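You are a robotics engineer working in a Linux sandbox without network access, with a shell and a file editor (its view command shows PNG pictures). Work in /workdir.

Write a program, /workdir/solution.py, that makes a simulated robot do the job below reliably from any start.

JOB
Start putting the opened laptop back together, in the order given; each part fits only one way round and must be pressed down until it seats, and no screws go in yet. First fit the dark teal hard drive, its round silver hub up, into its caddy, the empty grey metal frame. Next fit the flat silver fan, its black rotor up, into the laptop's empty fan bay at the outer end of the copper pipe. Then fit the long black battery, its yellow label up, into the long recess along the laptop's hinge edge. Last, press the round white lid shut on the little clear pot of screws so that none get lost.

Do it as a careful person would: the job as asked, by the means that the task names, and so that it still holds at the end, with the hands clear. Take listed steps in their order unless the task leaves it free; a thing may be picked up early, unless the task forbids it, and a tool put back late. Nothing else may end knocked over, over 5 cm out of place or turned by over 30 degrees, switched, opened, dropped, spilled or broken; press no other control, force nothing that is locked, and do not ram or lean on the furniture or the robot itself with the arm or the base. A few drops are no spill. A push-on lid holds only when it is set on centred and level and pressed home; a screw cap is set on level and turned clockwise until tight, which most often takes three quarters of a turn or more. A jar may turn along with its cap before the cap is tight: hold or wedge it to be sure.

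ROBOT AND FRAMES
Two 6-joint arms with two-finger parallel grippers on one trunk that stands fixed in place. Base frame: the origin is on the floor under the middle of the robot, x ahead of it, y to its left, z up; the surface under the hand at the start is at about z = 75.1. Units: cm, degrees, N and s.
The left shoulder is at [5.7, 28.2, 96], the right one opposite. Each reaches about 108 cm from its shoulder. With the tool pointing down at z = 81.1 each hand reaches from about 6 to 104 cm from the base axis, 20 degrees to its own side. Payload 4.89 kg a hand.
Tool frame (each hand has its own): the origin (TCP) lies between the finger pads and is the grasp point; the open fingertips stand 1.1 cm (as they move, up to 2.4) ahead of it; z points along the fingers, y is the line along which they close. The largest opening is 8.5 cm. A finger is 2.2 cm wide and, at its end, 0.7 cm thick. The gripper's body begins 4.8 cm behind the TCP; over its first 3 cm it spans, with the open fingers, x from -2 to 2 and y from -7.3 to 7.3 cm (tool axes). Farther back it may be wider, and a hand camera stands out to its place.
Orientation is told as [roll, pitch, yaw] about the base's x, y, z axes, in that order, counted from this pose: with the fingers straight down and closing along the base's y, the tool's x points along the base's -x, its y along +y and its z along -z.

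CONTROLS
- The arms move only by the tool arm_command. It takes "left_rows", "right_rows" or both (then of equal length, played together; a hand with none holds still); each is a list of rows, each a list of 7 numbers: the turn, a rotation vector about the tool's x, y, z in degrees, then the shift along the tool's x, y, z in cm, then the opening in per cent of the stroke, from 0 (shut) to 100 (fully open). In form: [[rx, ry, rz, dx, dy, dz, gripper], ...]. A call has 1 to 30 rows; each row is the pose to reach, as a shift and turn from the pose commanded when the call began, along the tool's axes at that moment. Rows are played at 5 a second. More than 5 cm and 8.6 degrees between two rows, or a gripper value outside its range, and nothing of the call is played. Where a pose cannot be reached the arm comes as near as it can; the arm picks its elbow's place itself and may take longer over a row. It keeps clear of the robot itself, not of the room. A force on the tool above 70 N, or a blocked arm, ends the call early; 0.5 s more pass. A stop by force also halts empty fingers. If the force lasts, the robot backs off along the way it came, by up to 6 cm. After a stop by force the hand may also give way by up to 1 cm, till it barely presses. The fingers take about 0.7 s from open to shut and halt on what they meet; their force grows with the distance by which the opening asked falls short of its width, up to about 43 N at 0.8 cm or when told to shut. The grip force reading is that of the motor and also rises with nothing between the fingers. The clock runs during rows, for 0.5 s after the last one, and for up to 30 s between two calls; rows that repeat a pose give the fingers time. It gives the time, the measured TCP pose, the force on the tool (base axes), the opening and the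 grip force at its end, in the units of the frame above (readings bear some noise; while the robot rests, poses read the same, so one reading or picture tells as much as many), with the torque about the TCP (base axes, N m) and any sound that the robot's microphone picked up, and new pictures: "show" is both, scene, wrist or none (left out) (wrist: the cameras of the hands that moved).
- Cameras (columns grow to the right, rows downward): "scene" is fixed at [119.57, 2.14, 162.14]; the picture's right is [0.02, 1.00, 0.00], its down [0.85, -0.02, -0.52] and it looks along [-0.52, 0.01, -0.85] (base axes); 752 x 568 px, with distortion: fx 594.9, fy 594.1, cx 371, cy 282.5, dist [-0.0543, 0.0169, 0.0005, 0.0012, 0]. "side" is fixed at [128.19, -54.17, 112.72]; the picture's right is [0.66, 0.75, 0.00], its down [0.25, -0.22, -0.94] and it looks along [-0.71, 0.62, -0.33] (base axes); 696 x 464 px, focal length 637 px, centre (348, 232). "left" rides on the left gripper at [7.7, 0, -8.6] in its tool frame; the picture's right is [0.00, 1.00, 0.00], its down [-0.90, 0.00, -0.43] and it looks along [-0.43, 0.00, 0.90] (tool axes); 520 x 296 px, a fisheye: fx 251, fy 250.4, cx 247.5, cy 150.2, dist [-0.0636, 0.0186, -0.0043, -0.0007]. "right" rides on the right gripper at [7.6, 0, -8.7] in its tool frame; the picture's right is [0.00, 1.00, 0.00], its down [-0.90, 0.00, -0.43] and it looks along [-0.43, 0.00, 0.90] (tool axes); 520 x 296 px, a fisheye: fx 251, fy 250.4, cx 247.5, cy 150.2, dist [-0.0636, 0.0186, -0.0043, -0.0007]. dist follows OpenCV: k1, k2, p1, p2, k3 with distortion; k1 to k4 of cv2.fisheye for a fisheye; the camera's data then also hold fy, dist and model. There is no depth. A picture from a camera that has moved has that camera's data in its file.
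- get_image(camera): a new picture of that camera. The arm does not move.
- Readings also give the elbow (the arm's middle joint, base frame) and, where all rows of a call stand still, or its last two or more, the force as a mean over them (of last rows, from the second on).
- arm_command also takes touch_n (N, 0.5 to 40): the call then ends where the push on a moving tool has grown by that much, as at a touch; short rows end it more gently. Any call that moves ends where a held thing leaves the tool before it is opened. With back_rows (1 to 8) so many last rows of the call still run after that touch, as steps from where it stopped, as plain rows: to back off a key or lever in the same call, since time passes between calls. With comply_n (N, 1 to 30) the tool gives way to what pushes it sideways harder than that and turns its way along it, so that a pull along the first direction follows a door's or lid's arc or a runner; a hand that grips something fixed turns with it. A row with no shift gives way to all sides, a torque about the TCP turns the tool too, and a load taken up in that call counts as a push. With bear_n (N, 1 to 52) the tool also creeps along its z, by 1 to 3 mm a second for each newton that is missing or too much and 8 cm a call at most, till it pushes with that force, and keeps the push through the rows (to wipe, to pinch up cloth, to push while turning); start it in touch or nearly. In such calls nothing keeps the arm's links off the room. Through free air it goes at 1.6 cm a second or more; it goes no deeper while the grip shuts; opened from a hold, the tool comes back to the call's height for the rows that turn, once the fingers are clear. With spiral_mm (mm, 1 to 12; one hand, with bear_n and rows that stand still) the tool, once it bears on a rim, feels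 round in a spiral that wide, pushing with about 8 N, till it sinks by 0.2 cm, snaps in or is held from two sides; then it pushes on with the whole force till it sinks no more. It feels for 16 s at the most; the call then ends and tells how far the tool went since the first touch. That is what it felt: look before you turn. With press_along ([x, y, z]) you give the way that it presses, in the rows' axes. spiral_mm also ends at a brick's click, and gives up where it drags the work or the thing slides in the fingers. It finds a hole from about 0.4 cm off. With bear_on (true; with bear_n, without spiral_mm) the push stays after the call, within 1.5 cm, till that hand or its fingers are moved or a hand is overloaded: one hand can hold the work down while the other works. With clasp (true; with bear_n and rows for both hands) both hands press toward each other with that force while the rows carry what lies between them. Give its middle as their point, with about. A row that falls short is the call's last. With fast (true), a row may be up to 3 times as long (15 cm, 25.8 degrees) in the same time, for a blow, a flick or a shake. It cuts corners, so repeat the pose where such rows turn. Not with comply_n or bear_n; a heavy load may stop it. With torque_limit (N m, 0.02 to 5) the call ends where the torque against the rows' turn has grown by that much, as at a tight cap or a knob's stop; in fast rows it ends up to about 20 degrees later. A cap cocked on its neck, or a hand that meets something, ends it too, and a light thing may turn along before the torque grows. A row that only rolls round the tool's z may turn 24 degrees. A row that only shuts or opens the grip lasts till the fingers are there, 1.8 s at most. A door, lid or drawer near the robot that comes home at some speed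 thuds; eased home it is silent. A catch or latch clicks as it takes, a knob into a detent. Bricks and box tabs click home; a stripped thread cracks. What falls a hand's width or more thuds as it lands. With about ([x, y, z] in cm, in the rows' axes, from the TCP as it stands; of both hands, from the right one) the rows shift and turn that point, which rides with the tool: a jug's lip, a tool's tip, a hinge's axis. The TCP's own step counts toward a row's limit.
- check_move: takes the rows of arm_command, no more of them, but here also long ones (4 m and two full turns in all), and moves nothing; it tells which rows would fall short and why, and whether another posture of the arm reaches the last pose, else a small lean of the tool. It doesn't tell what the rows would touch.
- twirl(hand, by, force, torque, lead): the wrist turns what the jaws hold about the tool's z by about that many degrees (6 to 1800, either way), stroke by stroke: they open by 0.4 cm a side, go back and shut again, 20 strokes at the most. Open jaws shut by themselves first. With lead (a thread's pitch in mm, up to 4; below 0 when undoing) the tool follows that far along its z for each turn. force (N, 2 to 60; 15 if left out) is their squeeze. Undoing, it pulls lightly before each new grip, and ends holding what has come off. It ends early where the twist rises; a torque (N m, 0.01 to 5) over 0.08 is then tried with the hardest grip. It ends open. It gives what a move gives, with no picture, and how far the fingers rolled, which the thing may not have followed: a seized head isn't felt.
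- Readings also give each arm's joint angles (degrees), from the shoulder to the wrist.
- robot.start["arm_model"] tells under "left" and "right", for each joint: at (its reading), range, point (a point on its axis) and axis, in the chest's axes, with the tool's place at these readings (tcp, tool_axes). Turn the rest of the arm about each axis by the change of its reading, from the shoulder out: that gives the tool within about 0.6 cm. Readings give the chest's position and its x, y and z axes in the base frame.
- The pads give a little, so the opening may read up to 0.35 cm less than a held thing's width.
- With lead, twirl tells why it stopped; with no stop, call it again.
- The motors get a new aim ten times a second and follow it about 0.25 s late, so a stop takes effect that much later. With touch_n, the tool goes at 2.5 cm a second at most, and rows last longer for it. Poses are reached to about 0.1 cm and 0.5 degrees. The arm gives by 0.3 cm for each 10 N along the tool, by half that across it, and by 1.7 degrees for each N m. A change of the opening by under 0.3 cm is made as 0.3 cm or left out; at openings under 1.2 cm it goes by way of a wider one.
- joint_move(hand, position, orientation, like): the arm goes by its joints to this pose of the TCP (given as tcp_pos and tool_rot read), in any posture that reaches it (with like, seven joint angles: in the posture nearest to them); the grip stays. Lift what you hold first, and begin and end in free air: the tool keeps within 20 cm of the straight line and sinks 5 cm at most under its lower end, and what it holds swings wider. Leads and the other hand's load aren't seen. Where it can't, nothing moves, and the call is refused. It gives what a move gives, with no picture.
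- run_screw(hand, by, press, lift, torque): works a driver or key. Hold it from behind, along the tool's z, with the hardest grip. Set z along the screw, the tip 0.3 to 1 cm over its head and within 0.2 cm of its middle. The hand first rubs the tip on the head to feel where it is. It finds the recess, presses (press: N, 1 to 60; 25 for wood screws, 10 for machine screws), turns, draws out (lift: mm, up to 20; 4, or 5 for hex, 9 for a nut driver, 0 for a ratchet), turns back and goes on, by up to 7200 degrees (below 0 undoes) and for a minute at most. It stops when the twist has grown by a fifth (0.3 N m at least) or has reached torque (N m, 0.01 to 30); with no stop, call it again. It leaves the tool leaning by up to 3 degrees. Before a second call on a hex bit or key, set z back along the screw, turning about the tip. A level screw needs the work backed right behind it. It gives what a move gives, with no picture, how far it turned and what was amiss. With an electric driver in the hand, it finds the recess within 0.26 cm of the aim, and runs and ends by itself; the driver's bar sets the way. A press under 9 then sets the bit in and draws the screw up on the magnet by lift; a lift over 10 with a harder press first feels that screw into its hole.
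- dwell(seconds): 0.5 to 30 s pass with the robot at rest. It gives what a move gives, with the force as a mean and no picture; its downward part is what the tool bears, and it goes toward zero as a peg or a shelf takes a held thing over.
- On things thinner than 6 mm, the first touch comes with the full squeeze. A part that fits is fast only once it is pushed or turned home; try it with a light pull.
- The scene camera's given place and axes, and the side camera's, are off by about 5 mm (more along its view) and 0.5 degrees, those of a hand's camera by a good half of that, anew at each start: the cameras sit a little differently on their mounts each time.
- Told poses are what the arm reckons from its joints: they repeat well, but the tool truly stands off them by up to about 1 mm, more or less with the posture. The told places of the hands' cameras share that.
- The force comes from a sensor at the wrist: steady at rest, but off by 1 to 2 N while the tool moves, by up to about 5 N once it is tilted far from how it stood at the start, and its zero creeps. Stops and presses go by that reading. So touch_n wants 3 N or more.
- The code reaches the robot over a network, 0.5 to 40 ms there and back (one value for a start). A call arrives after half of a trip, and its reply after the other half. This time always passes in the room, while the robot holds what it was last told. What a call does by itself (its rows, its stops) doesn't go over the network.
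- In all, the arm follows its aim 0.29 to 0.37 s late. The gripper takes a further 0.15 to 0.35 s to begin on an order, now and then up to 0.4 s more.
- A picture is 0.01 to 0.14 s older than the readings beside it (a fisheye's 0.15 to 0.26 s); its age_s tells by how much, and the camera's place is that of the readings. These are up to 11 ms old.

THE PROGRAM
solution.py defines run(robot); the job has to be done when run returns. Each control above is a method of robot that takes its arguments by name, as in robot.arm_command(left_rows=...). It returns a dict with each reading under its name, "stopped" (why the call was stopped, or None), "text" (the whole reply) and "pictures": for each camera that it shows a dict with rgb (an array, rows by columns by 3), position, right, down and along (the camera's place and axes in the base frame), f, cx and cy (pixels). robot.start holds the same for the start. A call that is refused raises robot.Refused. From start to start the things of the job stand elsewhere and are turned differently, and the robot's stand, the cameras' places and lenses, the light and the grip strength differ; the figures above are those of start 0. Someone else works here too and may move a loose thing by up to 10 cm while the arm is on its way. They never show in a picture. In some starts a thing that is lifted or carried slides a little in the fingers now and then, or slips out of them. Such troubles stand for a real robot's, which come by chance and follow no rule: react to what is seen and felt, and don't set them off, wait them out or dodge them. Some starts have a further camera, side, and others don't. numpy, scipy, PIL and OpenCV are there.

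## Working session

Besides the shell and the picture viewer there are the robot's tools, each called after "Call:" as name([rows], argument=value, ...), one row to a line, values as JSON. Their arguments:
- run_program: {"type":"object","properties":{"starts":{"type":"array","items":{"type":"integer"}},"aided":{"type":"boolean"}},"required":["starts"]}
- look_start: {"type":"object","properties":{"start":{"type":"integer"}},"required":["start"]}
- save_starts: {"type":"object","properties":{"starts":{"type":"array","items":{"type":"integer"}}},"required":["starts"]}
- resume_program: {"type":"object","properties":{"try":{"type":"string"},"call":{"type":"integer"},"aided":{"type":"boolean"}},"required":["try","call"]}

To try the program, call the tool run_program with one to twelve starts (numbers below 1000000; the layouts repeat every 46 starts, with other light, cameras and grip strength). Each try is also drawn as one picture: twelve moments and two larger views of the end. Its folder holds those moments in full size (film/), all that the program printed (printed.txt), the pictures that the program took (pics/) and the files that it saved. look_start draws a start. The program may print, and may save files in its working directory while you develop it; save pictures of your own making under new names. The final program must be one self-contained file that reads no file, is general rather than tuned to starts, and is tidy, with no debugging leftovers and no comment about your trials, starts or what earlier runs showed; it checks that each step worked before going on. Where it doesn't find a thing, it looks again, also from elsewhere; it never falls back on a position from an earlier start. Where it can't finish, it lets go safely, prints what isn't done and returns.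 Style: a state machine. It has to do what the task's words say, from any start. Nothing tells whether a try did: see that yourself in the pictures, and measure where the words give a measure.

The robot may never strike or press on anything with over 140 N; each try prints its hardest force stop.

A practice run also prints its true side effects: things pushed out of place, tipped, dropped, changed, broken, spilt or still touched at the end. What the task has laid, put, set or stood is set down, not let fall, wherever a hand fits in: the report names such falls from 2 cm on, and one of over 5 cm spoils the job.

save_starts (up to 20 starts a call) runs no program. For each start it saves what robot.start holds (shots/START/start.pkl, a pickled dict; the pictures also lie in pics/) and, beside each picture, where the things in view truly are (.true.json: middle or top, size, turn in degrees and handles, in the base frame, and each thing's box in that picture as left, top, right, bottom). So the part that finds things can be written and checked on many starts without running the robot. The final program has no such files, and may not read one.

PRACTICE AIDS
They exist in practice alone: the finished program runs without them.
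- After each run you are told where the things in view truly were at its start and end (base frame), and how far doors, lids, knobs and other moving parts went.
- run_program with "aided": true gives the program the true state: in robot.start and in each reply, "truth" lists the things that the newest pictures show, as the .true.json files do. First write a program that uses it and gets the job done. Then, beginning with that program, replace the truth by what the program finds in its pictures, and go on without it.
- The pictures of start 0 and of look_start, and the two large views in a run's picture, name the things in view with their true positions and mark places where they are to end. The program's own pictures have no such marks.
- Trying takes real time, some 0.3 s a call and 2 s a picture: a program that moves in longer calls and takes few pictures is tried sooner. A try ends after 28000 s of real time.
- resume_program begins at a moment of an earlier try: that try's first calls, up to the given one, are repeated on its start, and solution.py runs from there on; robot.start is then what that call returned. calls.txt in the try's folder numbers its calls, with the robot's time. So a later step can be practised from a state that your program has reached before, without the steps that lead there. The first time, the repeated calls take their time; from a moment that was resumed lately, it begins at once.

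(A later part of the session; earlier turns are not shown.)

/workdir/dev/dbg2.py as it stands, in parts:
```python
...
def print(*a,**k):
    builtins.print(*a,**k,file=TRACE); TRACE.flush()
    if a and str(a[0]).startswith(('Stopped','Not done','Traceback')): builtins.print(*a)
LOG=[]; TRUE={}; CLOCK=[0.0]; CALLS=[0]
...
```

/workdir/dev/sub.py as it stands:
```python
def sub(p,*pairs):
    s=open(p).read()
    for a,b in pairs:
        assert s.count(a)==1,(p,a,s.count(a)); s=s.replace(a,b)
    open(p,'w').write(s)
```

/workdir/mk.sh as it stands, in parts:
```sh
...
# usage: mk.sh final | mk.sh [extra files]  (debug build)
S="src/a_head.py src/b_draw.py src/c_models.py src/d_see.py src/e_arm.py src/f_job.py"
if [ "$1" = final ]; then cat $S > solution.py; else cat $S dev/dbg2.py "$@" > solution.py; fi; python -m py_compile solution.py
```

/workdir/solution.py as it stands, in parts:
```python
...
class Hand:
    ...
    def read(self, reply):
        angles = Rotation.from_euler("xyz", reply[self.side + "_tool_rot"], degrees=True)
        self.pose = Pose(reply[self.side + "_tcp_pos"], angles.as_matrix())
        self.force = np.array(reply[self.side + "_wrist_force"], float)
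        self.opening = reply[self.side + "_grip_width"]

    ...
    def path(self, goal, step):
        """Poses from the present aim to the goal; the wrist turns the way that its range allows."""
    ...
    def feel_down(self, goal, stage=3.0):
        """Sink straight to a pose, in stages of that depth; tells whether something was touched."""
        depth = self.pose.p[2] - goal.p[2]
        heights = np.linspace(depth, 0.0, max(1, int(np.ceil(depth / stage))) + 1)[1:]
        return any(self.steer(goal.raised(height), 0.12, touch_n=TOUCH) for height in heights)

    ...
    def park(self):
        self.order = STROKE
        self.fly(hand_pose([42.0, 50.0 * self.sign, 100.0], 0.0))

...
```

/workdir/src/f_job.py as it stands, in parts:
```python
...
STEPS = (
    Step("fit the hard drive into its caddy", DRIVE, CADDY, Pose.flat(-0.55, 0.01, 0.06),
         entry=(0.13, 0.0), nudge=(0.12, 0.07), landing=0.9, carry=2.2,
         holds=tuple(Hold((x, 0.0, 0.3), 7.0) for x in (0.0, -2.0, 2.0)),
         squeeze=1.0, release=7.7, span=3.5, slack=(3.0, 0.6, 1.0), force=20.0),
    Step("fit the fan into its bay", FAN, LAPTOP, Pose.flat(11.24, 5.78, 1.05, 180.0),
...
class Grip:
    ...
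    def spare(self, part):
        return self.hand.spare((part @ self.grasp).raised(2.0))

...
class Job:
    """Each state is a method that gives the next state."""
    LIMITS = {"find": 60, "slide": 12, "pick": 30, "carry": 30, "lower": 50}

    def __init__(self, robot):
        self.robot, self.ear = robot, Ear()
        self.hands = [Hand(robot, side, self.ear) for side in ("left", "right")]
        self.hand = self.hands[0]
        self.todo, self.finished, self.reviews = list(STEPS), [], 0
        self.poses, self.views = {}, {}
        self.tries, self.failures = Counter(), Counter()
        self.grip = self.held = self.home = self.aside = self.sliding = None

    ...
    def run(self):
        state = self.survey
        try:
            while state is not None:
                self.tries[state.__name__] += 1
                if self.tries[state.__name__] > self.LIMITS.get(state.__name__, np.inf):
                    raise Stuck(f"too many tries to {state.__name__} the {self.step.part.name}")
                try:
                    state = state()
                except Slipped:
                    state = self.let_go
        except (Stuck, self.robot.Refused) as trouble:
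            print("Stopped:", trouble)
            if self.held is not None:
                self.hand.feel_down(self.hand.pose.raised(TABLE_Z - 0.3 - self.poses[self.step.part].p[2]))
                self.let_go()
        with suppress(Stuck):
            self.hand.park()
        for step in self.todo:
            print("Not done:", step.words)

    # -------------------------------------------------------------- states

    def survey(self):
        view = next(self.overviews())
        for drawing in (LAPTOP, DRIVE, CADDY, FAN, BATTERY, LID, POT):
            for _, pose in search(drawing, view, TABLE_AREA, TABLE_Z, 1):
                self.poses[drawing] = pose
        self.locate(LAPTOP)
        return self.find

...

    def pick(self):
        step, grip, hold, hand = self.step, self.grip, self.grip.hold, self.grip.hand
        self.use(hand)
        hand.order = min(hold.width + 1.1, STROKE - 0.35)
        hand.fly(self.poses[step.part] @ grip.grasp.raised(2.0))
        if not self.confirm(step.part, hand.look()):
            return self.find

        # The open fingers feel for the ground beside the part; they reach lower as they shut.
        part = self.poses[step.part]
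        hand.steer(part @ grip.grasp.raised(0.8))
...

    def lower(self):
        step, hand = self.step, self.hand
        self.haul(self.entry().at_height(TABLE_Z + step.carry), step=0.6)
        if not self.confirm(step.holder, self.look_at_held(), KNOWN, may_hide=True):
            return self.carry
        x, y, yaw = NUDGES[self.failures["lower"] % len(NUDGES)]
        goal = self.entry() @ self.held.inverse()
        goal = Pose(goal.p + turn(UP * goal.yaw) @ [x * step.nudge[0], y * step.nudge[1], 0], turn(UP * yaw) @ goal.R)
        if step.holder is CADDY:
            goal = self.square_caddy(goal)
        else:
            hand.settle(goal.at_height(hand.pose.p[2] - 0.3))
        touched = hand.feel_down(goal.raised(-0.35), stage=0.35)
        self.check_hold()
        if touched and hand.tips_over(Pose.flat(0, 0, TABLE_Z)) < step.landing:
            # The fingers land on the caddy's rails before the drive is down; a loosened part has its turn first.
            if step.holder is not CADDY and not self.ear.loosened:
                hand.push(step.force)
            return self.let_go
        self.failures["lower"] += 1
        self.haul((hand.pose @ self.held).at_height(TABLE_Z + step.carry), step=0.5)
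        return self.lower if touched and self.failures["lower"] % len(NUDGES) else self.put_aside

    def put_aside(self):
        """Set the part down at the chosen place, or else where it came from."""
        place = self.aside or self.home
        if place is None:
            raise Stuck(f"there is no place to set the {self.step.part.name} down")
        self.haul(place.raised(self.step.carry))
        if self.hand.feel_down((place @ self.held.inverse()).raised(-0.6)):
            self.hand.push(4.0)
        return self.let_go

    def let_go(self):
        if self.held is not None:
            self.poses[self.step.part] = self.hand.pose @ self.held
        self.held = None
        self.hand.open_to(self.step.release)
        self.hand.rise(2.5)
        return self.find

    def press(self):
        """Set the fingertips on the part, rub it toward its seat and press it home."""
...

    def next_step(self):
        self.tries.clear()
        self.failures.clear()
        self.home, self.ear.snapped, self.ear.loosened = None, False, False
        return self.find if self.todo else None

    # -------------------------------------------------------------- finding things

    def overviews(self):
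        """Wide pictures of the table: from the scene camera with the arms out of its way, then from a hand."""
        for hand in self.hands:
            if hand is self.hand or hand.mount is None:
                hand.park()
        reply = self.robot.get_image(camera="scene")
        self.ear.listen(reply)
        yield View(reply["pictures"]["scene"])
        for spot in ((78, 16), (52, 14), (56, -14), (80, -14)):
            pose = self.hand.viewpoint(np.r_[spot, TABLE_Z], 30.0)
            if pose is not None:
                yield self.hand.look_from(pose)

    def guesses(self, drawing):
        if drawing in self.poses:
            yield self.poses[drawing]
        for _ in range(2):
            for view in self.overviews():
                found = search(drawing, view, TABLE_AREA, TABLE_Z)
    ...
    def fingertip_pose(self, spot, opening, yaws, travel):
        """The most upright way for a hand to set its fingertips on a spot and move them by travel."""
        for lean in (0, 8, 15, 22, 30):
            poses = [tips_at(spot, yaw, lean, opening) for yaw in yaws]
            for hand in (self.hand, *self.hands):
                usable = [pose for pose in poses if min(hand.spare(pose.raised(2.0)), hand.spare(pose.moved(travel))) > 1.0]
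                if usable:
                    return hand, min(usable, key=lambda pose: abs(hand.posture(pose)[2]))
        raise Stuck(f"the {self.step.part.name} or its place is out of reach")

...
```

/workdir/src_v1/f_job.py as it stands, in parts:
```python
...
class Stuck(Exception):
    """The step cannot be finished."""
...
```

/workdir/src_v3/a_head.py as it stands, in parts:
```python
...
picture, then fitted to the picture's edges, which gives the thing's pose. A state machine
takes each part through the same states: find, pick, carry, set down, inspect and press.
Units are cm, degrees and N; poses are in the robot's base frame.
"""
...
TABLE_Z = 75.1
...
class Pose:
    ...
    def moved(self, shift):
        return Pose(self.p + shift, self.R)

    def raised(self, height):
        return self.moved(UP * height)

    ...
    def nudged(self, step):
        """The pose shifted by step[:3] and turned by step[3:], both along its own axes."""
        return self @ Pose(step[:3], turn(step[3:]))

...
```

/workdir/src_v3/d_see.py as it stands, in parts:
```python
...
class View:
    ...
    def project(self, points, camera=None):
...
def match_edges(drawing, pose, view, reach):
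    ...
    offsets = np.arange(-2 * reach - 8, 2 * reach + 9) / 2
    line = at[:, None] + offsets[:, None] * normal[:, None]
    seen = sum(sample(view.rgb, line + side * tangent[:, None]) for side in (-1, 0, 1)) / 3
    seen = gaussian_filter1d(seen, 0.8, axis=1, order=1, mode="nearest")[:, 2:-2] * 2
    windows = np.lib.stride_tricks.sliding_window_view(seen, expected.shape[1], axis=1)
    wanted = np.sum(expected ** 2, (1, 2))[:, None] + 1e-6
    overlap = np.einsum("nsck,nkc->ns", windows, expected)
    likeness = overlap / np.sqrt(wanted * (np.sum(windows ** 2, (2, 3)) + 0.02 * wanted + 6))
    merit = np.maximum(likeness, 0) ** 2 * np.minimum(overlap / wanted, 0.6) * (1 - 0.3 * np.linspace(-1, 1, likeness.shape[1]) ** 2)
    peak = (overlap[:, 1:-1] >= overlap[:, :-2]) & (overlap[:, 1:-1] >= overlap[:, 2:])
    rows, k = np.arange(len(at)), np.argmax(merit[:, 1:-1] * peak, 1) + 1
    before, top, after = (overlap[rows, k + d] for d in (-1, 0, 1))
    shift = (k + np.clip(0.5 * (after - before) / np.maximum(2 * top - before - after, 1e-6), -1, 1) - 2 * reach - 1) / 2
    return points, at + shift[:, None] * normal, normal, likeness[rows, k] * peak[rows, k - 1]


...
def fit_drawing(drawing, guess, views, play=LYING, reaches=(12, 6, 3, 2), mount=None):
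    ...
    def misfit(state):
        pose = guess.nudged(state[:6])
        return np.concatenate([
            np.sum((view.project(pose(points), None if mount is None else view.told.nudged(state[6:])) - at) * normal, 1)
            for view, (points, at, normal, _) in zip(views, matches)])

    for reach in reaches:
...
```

```bash
cd /workdir; awk '/FIND fan/{exit} {print}' runs/043_start51/trace.txt | sed -n 22,110p | cut -c1-185
```

```text
INJECT carry caddy 1.5 -0.0
t78 c44 CARRY hard drive [left] held (0.11 0.07 -2.18 | -0.25 t14.7) w 6.97
     v13 HELD (0.10 0.09 -2.18 | -0.22 t14.7) [0.93, 0.91, 0.91, 0.91]
     v14 HELD (0.13 0.06 -2.18 | -0.14 t14.7) [0.86, 0.87, 0.86, 0.87]
     v14 caddy (78.90 -14.35 75.10 | 89.01 t0.0) fit 0.13 shown 0.43 moved 0.15 
t83 c48 PUT_ASIDE hard drive [left] held (0.13 0.06 -2.18 | -0.14 t14.7) w 6.97
     feel True off goal (-0.14 -0.04 0.59 | -0.11 t0.1) tip 0.31 F [-0.5 -0.5  0.3] w 6.97
     push [5, 3] sank 0.01 False
t95 c53 LET_GO hard drive [left] held (0.13 0.06 -2.18 | -0.14 t14.7) w 6.97 miss (32.83 -4.62 -0.06 | -89.01 t0.3)
t99 c55 FIND hard drive [left] 
     v15 REC hard drive (84.00 18.03 75.10 | -0.21 t0.0) fit 0.98 shown 1.00 [0.97, 0.98, 0.97, 0.98, 0.15, 0.15, 0.96, 0.98, 0.12]
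     v16 REC caddy (80.42 -14.49 75.10 | 89.08 t0.0) fit 0.64 shown 1.00 [0.19, 0.0, 0.0, 0.0, 0.0, 0.0, 0.64, 0.14]
t108 c62 JUDGE hard drive [left] miss (33.12 -3.07 -0.06 | -89.28 t0.0) snapped False
t108 c62 PLAN hard drive [left] 
t108 c62 PICK hard drive [left] left hold 0 0 -15 spare 2.7 1.4 aside None
     v17 hard drive (84.02 18.02 75.10 | -0.18 t0.0) fit 0.96 shown 1.00 moved 0.02 
     feel True off goal (-0.06 0.03 0.19 | -0.11 t0.2) tip -0.02 F [-1.1 -0.9  0.4] w 8.09
     v18 hard drive (84.01 18.00 75.10 | -0.18 t0.0) fit 0.90 shown 0.78 moved 0.02 
     v19 HELD (0.16 0.06 -2.16 | 0.20 t15.0) [0.94, 0.93, 0.93, 0.93]
t124 c72 CARRY hard drive [left] held (0.16 0.06 -2.16 | 0.20 t15.0) w 6.97
     v20 HELD (0.18 0.08 -2.16 | 0.22 t15.0) [0.92, 0.91, 0.91, 0.91]
     v21 HELD (0.20 0.04 -2.16 | 0.27 t15.0) [0.84, 0.84, 0.84, 0.85]
     v21 caddy (80.42 -14.38 75.10 | 89.08 t0.0) fit 0.81 shown 0.41 moved 0.11 
t128 c76 LOWER hard drive [left] held (0.20 0.04 -2.16 | 0.27 t15.0) w 6.97
     v22 HELD (0.20 0.04 -2.16 | 0.27 t15.0) [0.85, 0.86, 0.86, 0.87]
     v22 caddy (80.44 -14.40 75.10 | 89.08 t0.0) fit 0.86 shown 0.06 moved 0.03 
     feel True off goal (-0.22 -0.05 0.65 | 0.02 t0.3) tip 0.94 F [ 0.7  0.6 -0.2] w 6.97
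     feel True off goal (-0.24 0.07 0.99 | 0.22 t0.3) tip 1.02 F [-0.2  0.9  0.9] w 6.97
t152 c92 LOWER hard drive [left] held (0.20 0.04 -2.16 | 0.27 t15.0) w 6.97
     v23 HELD (0.20 0.06 -2.16 | 0.33 t15.0) [0.85, 0.89, 0.88, 0.87]
     v23 caddy (80.05 -14.38 75.10 | 89.08 t0.0) fit 0.19 shown 0.06 moved 0.02 
t153 c94 CARRY hard drive [left] held (0.20 0.06 -2.16 | 0.33 t15.0) w 6.97
     v24 HELD (0.20 0.06 -2.16 | 0.33 t15.0) [0.83, 0.84, 0.84, 0.83]
     v25 HELD (0.21 0.03 -2.16 | 0.31 t15.0) [0.9, 0.92, 0.92, 0.93]
     v25 caddy (80.02 -14.39 75.10 | 89.08 t0.0) fit 0.05 shown 0.42 moved 0.02 
t155 c97 PUT_ASIDE hard drive [left] held (0.21 0.03 -2.16 | 0.31 t15.0) w 6.97
     feel True off goal (-0.16 0.06 0.57 | -0.13 t0.3) tip 0.29 F [-0.8 -0.4 -0.1] w 6.97
     push [4, 3] sank -0.02 False
t167 c102 LET_GO hard drive [left] held (0.21 0.03 -2.16 | 0.31 t15.0) w 6.97 miss (33.11 -3.50 -0.05 | -89.13 t0.1)
t170 c104 FIND hard drive [left] 
     v26 REC hard drive (83.96 18.13 75.10 | -0.09 t0.0) fit 0.98 shown 1.00 [0.97, 0.98, 0.97, 0.98, 0.13, 0.17, 0.96, 0.98, 0.11]
     v27 REC caddy (78.64 -13.79 75.10 | 102.19 t0.0) fit 0.66 shown 1.00 [0.16, 0.0, 0.0, 0.0, 0.0, 0.0, 0.66, 0.12]
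t181 c111 JUDGE hard drive [left] miss (30.63 -11.95 -0.06 | -102.27 t0.0) snapped False
t181 c111 PLAN hard drive [left] 
t181 c111 PICK hard drive [left] left hold 0 0 -5 spare 7.5 1.0 aside None
     v28 hard drive (84.02 18.14 75.10 | -0.05 t0.0) fit 0.97 shown 1.00 moved 0.05 
     feel True off goal (-0.02 -0.04 0.21 | -0.35 t0.4) tip 0.00 F [-0.1 -0.3  1.2] w 8.13
     v29 hard drive (83.98 18.14 75.10 | -0.09 t0.0) fit 0.94 shown 0.94 moved 0.04 
      >> t196 STOP stopped in row 2 (left hand): the held thing left the tool; the commanded pose is now the measured o
t196 c121 LET_GO hard drive [left] held None w 6.05
t199 c123 FIND hard drive [left] 
     v30 REC hard drive (84.10 17.53 75.10 | 0.33 t0.0) fit 0.96 shown 1.00 [0.97, 0.96, 0.97, 0.96, 0.16, 0.11, 0.97, 0.96, 0.13]
     v31 REC caddy (78.65 -13.77 75.10 | 102.17 t0.0) fit 0.64 shown 1.00 [0.64, 0.0, 0.0, 0.0, 0.0, 0.0, 0.64, 0.11]
t208 c130 JUDGE hard drive [left] miss (30.00 -11.94 -0.06 | -101.83 t0.0) snapped False
t208 c130 PLAN hard drive [left] 
t208 c130 PICK hard drive [left] left hold 1 0 -10 spare 6.8 1.2 aside None
     v32 hard drive (84.11 17.51 75.10 | 0.43 t0.0) fit 0.97 shown 0.76 moved 0.03 
     feel True off goal (-0.01 0.04 0.21 | 0.17 t0.2) tip -0.00 F [-0.2 -0.4  0.8] w 8.13
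     v33 hard drive (84.16 17.51 75.10 | 0.22 t0.0) fit 0.93 shown 0.54 moved 0.05 
     v34 HELD (2.13 0.05 -1.74 | -0.45 t9.9) [0.96, 0.96, 0.96, 0.96]
t223 c140 CARRY hard drive [left] held (2.13 0.05 -1.74 | -0.45 t9.9) w 7.0
     v35 HELD (2.08 0.06 -1.75 | -0.45 t9.9) [0.94, 0.96, 0.93, 0.96]
     v36 HELD (2.15 0.01 -1.74 | -0.37 t9.9) [0.91, 0.91, 0.91, 0.91]
     v36 caddy (78.67 -13.73 75.10 | 102.17 t0.0) fit 0.63 shown 0.45 moved 0.04 
t229 c145 LOWER hard drive [left] held (2.15 0.01 -1.74 | -0.37 t9.9) w 7.0
     v37 HELD (2.16 0.00 -1.74 | -0.45 t9.9) [0.9, 0.9, 0.9, 0.9]
     v37 caddy (78.67 -13.75 75.10 | 102.17 t0.0) fit 0.67 shown 0.07 moved 0.02 
     feel True off goal (-0.16 -0.05 0.75 | 0.13 t0.3) tip 1.03 F [1.2 0.2 1. ] w 7.0
     feel True off goal (-0.10 -0.00 0.75 | 0.11 t0.1) tip 0.77 F [ 0.8 -0.2  0.1] w 7.0
t251 c160 LET_GO hard drive [left] held (2.16 0.00 -1.74 | -0.45 t9.9) w 7.0 miss (0.27 0.03 0.40 | 0.09 t0.1)
t254 c162 FIND hard drive [left] 
     v38 REC hard drive (78.40 -14.21 75.10 | 101.82 t0.0) fit 0.91 shown 1.00 [0.98, 0.91, 0.98, 0.91, 0.1, 0.13, 0.98, 0.91, 0.11]
     v39 REC caddy (78.30 -13.83 75.10 | 102.36 t0.0) fit 0.67 shown 0.71 [0.67, 0.67, 0.36, 0.47, 0.3, 0.43, 0.14, 0.15]
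t264 c169 JUDGE hard drive [left] miss (0.16 -0.03 -0.06 | -0.54 t0.0) snapped False
INJECT press hard drive 6.0 -0.0
t264 c169 PRESS hard drive [left] 
     v40 hard drive (73.11 -11.74 75.10 | 108.83 t0.0) fit 0.13 shown 0.71 moved 0.28 
t269 c173 FIND hard drive [left] 
     v41 REC hard drive (78.36 -14.12 75.27 | 102.24 t2.1) fit 1.00 shown 1.00 [0.17, 0.17, 1.0, 0.89, 0.13, 0.13, 1.0, 0.89, 0.07]
     v42 REC hard drive (78.41 -14.18 75.10 | 101.87 t0.0) fit 0.91 shown 1.00 [0.98, 0.91, 0.98, 0.91, 0.13, 0.12, 0.98, 0.91, 0.09]
     v43 REC caddy (78.26 -13.84 75.10 | 102.41 t0.0) fit 0.73 shown 0.71 [0.13, 0.73, 0.39, 0.61, 0.35, 0.6, 0.07, 0.04]
     v44 REC caddy (78.31 -13.83 75.10 | 102.41 t0.0) fit 0.64 shown 0.71 [0.64, 0.64, 0.34, 0.48, 0.3, 0.41, 0.15, 0.2]
t281 c185 JUDGE hard drive [left] miss (0.19 -0.03 -0.06 | -0.54 t0.0) snapped False
t281 c185 PRESS hard drive [left] 
     v45 laptop (54.57 13.45 75.10 | 91.09 t0.0) fit 0.92 shown 1.57 moved 0.05 [0.1  0.06 0.37 0.13 0.27 0.07]
     v48 hard drive (78.44 -14.08 75.10 | 101.95 t0.0) fit 0.55 shown 0.68 moved 0.11 
     feel True off goal (0.04 0.01 0.95 | 0.13 t0.0) tip 1.06 F [ 0.1 -1.   0.9] w 3.57
      >> t319 heard: snap
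     push [2, 7, 5] sank 0.04 True
```

```bash
cd /workdir && cp -r src src_v4 && python - <<'E'
import sys; sys.path.insert(0,'dev')
from sub import sub
sub('src/f_job.py',
("""    LIMITS = {"find": 60, "slide": 12, "pick": 30, "carry": 30, "lower": 50}
""","""    LIMITS = {"find": 40, "slide": 10, "pick": 25, "carry": 25, "lower": 40}        # visits within one step
"""),
("""        self.todo, self.finished, self.reviews = list(STEPS), [], 0
""","""        self.todo, self.finished = list(STEPS), []
        self.reviews = self.setbacks = 0
"""),
("""        state = self.survey
        try:
            while state is not None:
                self.tries[state.__name__] += 1
                if self.tries[state.__name__] > self.LIMITS.get(state.__name__, np.inf):
                    raise Stuck(f"too many tries to {state.__name__} the {self.step.part.name}")
                try:
                    state = state()
                except Slipped:
                    state = self.let_go
        except (Stuck, self.robot.Refused) as trouble:
            print("Stopped:", trouble)
            if self.held is not None:
                self.hand.feel_down(self.hand.pose.raised(TABLE_Z - 0.3 - self.poses[self.step.part].p[2]))
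                self.let_go()
        with suppress(Stuck):
            self.hand.park()
        for step in self.todo:
            print("Not done:", step.words)
""","""        state = self.survey
        while state is not None:
            name = state.__name__
            self.tries[name] += 1
            try:
                if self.tries[name] > self.LIMITS.get(name, np.inf):
                    raise Stuck(f"too many tries to {name} the {self.step.part.name}")
                state = state()
            except Slipped:
                state = self.let_go
            except (Stuck, self.robot.Refused) as trouble:
                print("Setback:", trouble)
                state = self.recover
"""),
("""    def survey(self):
""","""    def survey(self):
        \"\"\"Get a rough place for each thing, and a close one for the laptop.\"\"\"
"""),
("""    def pick(self):
""","""    def pick(self):
        \"\"\"Take the part with the chosen grip and lift it a little.\"\"\"
"""),
("""    def lower(self):
""","""    def lower(self):
        \"\"\"Feel the part down into its holder and push it home; where it meets an edge, try a little aside.\"\"\"
"""),
("""    def let_go(self):
""","""    def let_go(self):
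        \"\"\"Open the fingers and rise clear.\"\"\"
"""),
("""        place = self.aside or self.home
        if place is None:
            raise Stuck(f"there is no place to set the {self.step.part.name} down")
""","""        place = self.aside or self.home
"""),
("""        self.home, self.ear.snapped, self.ear.loosened = None, False, False
        return self.find if self.todo else None
""","""        self.home, self.ear.snapped, self.ear.loosened = None, False, False
        return self.find if self.todo else self.finish

    def recover(self):
        \"\"\"Set down what is held and begin the step afresh; the third setback ends the job.\"\"\"
        self.setbacks += 1
        if self.held is not None:
            with suppress(Slipped, self.robot.Refused):
                self.put_aside()
            self.let_go()
        self.tries.clear()
        self.failures.clear()
        if self.setbacks >= 3:
            return self.finish
        return self.survey if self.hand.mount is None else self.find

    def finish(self):
        \"\"\"Take the hand clear and tell what is left undone.\"\"\"
        with suppress(Stuck, self.robot.Refused):
            self.hand.park()
        for step in self.todo:
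            print("Not done:", step.words)
"""),
("""    def next_step(self):
""","""    def next_step(self):
        \"\"\"Begin the first step that is still to do.\"\"\"
"""),
("""        for spot in ((78, 16), (52, 14), (56, -14), (80, -14)):
""","""        for spot in product((78.0, 54.0), (15.0, -15.0)):
"""),
("""                usable = [pose for pose in poses if min(hand.spare(pose.raised(2.0)), hand.spare(pose.moved(travel))) > 1.0]
""","""                usable = [pose for pose in poses
                          if min(hand.spare(pose.raised(2.0)), hand.spare(pose.moved(travel))) > 1.0]
"""),
)
sub('src/a_head.py',
('''takes each part through the same states: find, pick, carry, set down, inspect and press.
Units''','''takes each part round the same states:

    find -> judge -> plan -> pick -> carry -> lower -> let_go -> find
              |        |       |
              |        |       +-> put_aside (to take it another way) -> let_go
              |        +-> slide (into reach, or clear of a neighbour) -> find
              +-> press -> find
              +-> next_step, once the part was heard to snap and is seen in its seat

Units'''))
sub('src/d_see.py',
("""    merit = np.maximum(likeness, 0) ** 2 * np.minimum(overlap / wanted, 0.6) * (1 - 0.3 * np.linspace(-1, 1, likeness.shape[1]) ** 2)
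""","""    nearness = 1 - 0.3 * np.linspace(-1, 1, likeness.shape[1]) ** 2
    merit = np.maximum(likeness, 0) ** 2 * np.minimum(overlap / wanted, 0.6) * nearness
"""),
("""    shift = (k + np.clip(0.5 * (after - before) / np.maximum(2 * top - before - after, 1e-6), -1, 1) - 2 * reach - 1) / 2
""","""    fraction = np.clip(0.5 * (after - before) / np.maximum(2 * top - before - after, 1e-6), -1, 1)
    shift = (k + fraction - 2 * reach - 1) / 2
"""),
("""        return np.concatenate([
            np.sum((view.project(pose(points), None if mount is None else view.told.nudged(state[6:])) - at) * normal, 1)
            for view, (points, at, normal, _) in zip(views, matches)])
""","""        cameras = [view.camera if mount is None else view.told.nudged(state[6:]) for view in views]
        return np.concatenate([np.sum((view.project(pose(points), camera) - at) * normal, 1)
                               for view, camera, (points, at, normal, _) in zip(views, cameras, matches)])
"""))
E
sed -i "s/startswith(('Stopped','Not done','Traceback'))/startswith(('Stopped','Setback','Not done','Traceback'))/" dev/dbg2.py
./mk.sh final; awk 'length>120{print FNR": "length": "$0}' solution.py; python -m pyflakes solution.py 2>&1 | head; python -m pycodestyle --max-line-length=120 solution.py 2>&1 | head; python - <<'E'
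import ast,re
s=open('/workdir/solution.py').read(); t=ast.parse(s)
names=set()
for n in ast.walk(t):
    if isinstance(n,(ast.FunctionDef,ast.ClassDef)): names.add(n.name)
    if isinstance(n,ast.Name) and isinstance(n.ctx,ast.Store): names.add(n.id)
    if isinstance(n,ast.Attribute) and isinstance(n.ctx,ast.Store): names.add(n.attr)
    if isinstance(n,ast.alias): names.add((n.asname or n.name))
    if isinstance(n,ast.arg): names.add(n.arg)
print([n for n in names if len(re.findall(r'\b'+n+r'\b',s))<2 and not n.startswith('__')])
for m in re.finditer(r'\n{4,}',s): print('blank run at',s[:m.start()].count('\n')+1)
for m in re.finditer(r'(\n+)# -{20,}',s): print(len(m.group(1)),s[:m.end()].count('\n')+1)
E
sed -n 108,130p src/d_see.py
```

```text
python3.13: No module named pyflakes
python3.13: No module named pycodestyle
['SKY', 'tilt']
3 34
3 101
2 251
3 537
3 730
3 819
        likeness = match / np.sqrt(spread * (np.maximum(variance, 0) + 0.1 * spread))
        best_yaw[likeness > best] = yaw
        best = np.maximum(best, likeness)
    return best, best_yaw


def likeness_of_circle(drawing, rgb, known, grain):
    """The same for the lid, a pale disc, and for the pot, of which only the pale rim shows."""
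    blue = np.log(rgb[..., 2] + 12.0)
    blue[~known] = np.median(blue[known])
    size, votes = blue.shape[::-1], np.zeros(blue.shape, np.float32)

    def at(radius, angle):
        shift = np.c_[np.eye(2), -along(angle)[:2] * radius / grain]
        return cv2.warpAffine(blue, shift, size, borderMode=cv2.BORDER_REPLICATE)

    angles = np.arange(0, 360, 15)
    for angle in angles:
        if drawing is POT:
            contrast = (at(1.61, angle) - np.maximum(at(1.3, angle), at(1.92, angle))) / 0.2
        else:
            inner = at(1.6, angle)
            contrast = (inner - at(2.1, angle) - 2 * np.abs(inner - at(0.7, angle))) / 0.4
```

```bash
cd /workdir && cat mk.sh && wc -l src/*.py solution.py
```

```text
#!/bin/bash
# usage: mk.sh final | mk.sh [extra files]  (debug build)
S="src/a_head.py src/b_draw.py src/c_models.py src/d_see.py src/e_arm.py src/f_job.py"
if [ "$1" = final ]; then cat $S > solution.py; else cat $S dev/dbg2.py "$@" > solution.py; fi; python -m py_compile solution.py
    99 src/a_head.py
    85 src/b_draw.py
    65 src/c_models.py
   285 src/d_see.py
   193 src/e_arm.py
   602 src/f_job.py
  1329 solution.py
  2658 total
```

```bash
cd /workdir && cat src/a_head.py src/b_draw.py
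```

```text
"""Put the hard drive, the fan and the battery back in place and shut the pot of screws.

Every thing is known by a small drawing of its top side. A drawing is searched for in a
picture, then fitted to the picture's edges, which gives the thing's pose. A state machine
takes each part round the same states:

    find -> judge -> plan -> pick -> carry -> lower -> let_go -> find
              |        |       |
              |        |       +-> put_aside (to take it another way) -> let_go
              |        +-> slide (into reach, or clear of a neighbour) -> find
              +-> press -> find
              +-> next_step, once the part was heard to snap and is seen in its seat

Units are cm, degrees and N; poses are in the robot's base frame.
"""
import re
from collections import Counter
from contextlib import suppress
from dataclasses import dataclass
from functools import cached_property
from itertools import product

import cv2
import numpy as np
from scipy.ndimage import gaussian_filter1d
from scipy.spatial.transform import Rotation

UP = np.array([0.0, 0.0, 1.0])
FLIP = np.diag([-1.0, 1.0, -1.0])
TABLE_Z = 75.1
TABLE_AREA = ((31.0, 108.0), (-35.0, 40.0))


# ------------------------------------------------------------------ geometry

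def wrap(angle):
    return (angle + 180.0) % 360.0 - 180.0


def turn(vector):
    return Rotation.from_rotvec(vector, degrees=True).as_matrix()


def along(angle):
    return np.array([np.cos(np.radians(angle)), np.sin(np.radians(angle)), 0.0])


class Pose:
    """A place p and the axes R (as columns) of a frame."""

    def __init__(self, p, R):
        self.p, self.R = np.array(p, float), np.array(R, float)

    @staticmethod
    def flat(x, y, z=0.0, yaw=0.0):
        return Pose([x, y, z], turn(UP * yaw))

    def __matmul__(self, other):
        return Pose(self.p + self.R @ other.p, self.R @ other.R)

    def __call__(self, points):
        return np.asarray(points, float) @ self.R.T + self.p

    def inverse(self):
        return Pose(-self.R.T @ self.p, self.R.T)

    def moved(self, shift):
        return Pose(self.p + shift, self.R)

    def raised(self, height):
        return self.moved(UP * height)

    def at_height(self, z):
        return self.raised(z - self.p[2])

    def nudged(self, step):
        """The pose shifted by step[:3] and turned by step[3:], both along its own axes."""
        return self @ Pose(step[:3], turn(step[3:]))

    @property
    def yaw(self):
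        return float(np.degrees(np.arctan2(self.R[1, 0] - self.R[0, 1], self.R[0, 0] + self.R[1, 1])))

    @property
    def tilt(self):
        return float(np.degrees(np.arccos(min(1.0, abs(self.R[2, 2])))))

    def levelled(self):
        return Pose.flat(*self.p, self.yaw)


def slant(angle):
    return float(np.sin(np.radians(abs(angle))))


def apart(a, b):
    """The level distance between two poses."""
    return float(np.linalg.norm((a.p - b.p)[:2]))


# ------------------------------------------------------------------ drawings of the things

CLOTH, BLACK, DARK, GREY = (95, 60, 44), (28, 28, 26), (52, 52, 48), (95, 95, 92)
STEEL, PALE, WHITE = (140, 138, 132), (170, 172, 168), (205, 203, 198)
TEAL, BLUE, SKY, GREEN = (32, 72, 70), (58, 80, 105), (65, 115, 165), (48, 96, 52)
GOLD, YELLOW, COPPER = (150, 122, 60), (212, 188, 55), (172, 105, 65)


def box(x0, x1, y0, y1):
    return [(x0, y0), (x1, y0), (x1, y1), (x0, y1)]


def disc(x, y, radius):
    return [(x + radius * np.cos(a), y + radius * np.sin(a)) for a in np.radians(np.arange(0, 360, 7.5))]


class Drawing:
    """A thing's top side as patches (colour, height, outline), painted in their order.

    The edges of patches with a height are used for fitting; those with None only give the look.
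    """
    GRAIN = 0.02

    def __init__(self, name, top, patches, pitch=0.2, round_=False):
        self.name, self.top, self.round = name, top, round_
        corners = np.concatenate([outline for _, _, outline in patches])
        self.low, self.high = corners.min(0), corners.max(0)
        self.hull = cv2.convexHull(corners.astype(np.float32))[:, 0]
        self.origin = self.low - 1.5
        width, height = np.ceil((self.high + 1.5 - self.origin) / self.GRAIN).astype(int)
        self.paint = np.full((height, width, 3), CLOTH, np.uint8)
        self.cover = np.zeros((height, width), np.uint8)
        for colour, _, outline in patches:
            outline = [np.round(self.pixels(outline) * 16).astype(np.int32)]
            cv2.fillPoly(self.paint, outline, colour, shift=4)
            cv2.fillPoly(self.cover, outline, 255, shift=4)
        samples = np.concatenate([self.trace(z, outline, pitch) for _, z, outline in patches if z is not None])
        sides = [self.colours(samples[:, :2] + d * samples[:, 3:5]) for d in (-0.04, 0.04)]
        samples = samples[np.abs(sides[0] - sides[1]).max(1) > 15]
        self.points, self.normals = samples[:, :3], samples[:, 3:]

    @staticmethod
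    def trace(z, outline, pitch):
        """Points along an outline, away from its corners, with their normals."""
        loop = np.array(list(outline) + [outline[0]], float)
        run = np.r_[0, np.cumsum(np.linalg.norm(np.diff(loop, axis=0), axis=1))]
        count = max(8, int(run[-1] / pitch))
        spots = (np.arange(count) + 0.5) * run[-1] / count
        before, at, after = (np.c_[np.interp(s, run, loop[:, 0]), np.interp(s, run, loop[:, 1])]
                             for s in ((spots + d) % run[-1] for d in (-0.07, 0, 0.07)))
        chord = after - before
        length = np.linalg.norm(chord, axis=1)
        rows = np.c_[at, np.full(count, z), chord[:, 1] / length, -chord[:, 0] / length, np.zeros(count)]
        return rows[length > 0.131]

    @cached_property
    def rim(self):
        """Points on the table all round the thing."""
        return self.trace(0.0, self.hull, 0.8)[:, :3]

    def pixels(self, points):
        return (np.asarray(points) - self.origin) / self.GRAIN

    def colours(self, points):
        return sample(self.paint, self.pixels(points))

    def template(self, yaw, grain):
        """The colours and the weights of the drawing turned by yaw, centred on its origin."""
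        frame = Pose.flat(0, 0, 0, yaw)
        half = np.ceil((np.abs(self.hull @ frame.R[:2, :2].T).max(0) + 0.6) / grain).astype(int)
        fine = [(np.arange((2 * h + 1) * 3) - 3 * h - 1) * grain / 3 for h in half]
        spots = self.pixels(np.dstack(np.meshgrid(*fine)) @ frame.R[:2, :2])
        colour, cover = (cv2.resize(sample(layer, spots), tuple(2 * half + 1), interpolation=cv2.INTER_AREA)
                         for layer in (self.paint, self.cover))
        weight = cv2.dilate(cover, cv2.getStructuringElement(cv2.MORPH_ELLIPSE, (2 * int(0.55 / grain) + 1,) * 2))
        return cv2.GaussianBlur(colour, (0, 0), 0.7), (weight > 20).astype(np.float32)


def sample(image, pixels):
    """The image's values at the given (column, row) places, of any shape."""
    pixels = np.asarray(pixels, np.float32)
    grid = pixels.reshape(len(pixels), -1, 2)
    values = cv2.remap(image, grid, None, cv2.INTER_LINEAR, borderMode=cv2.BORDER_REPLICATE)
    return values.reshape(pixels.shape[:-1] + image.shape[2:]).astype(np.float32)
```

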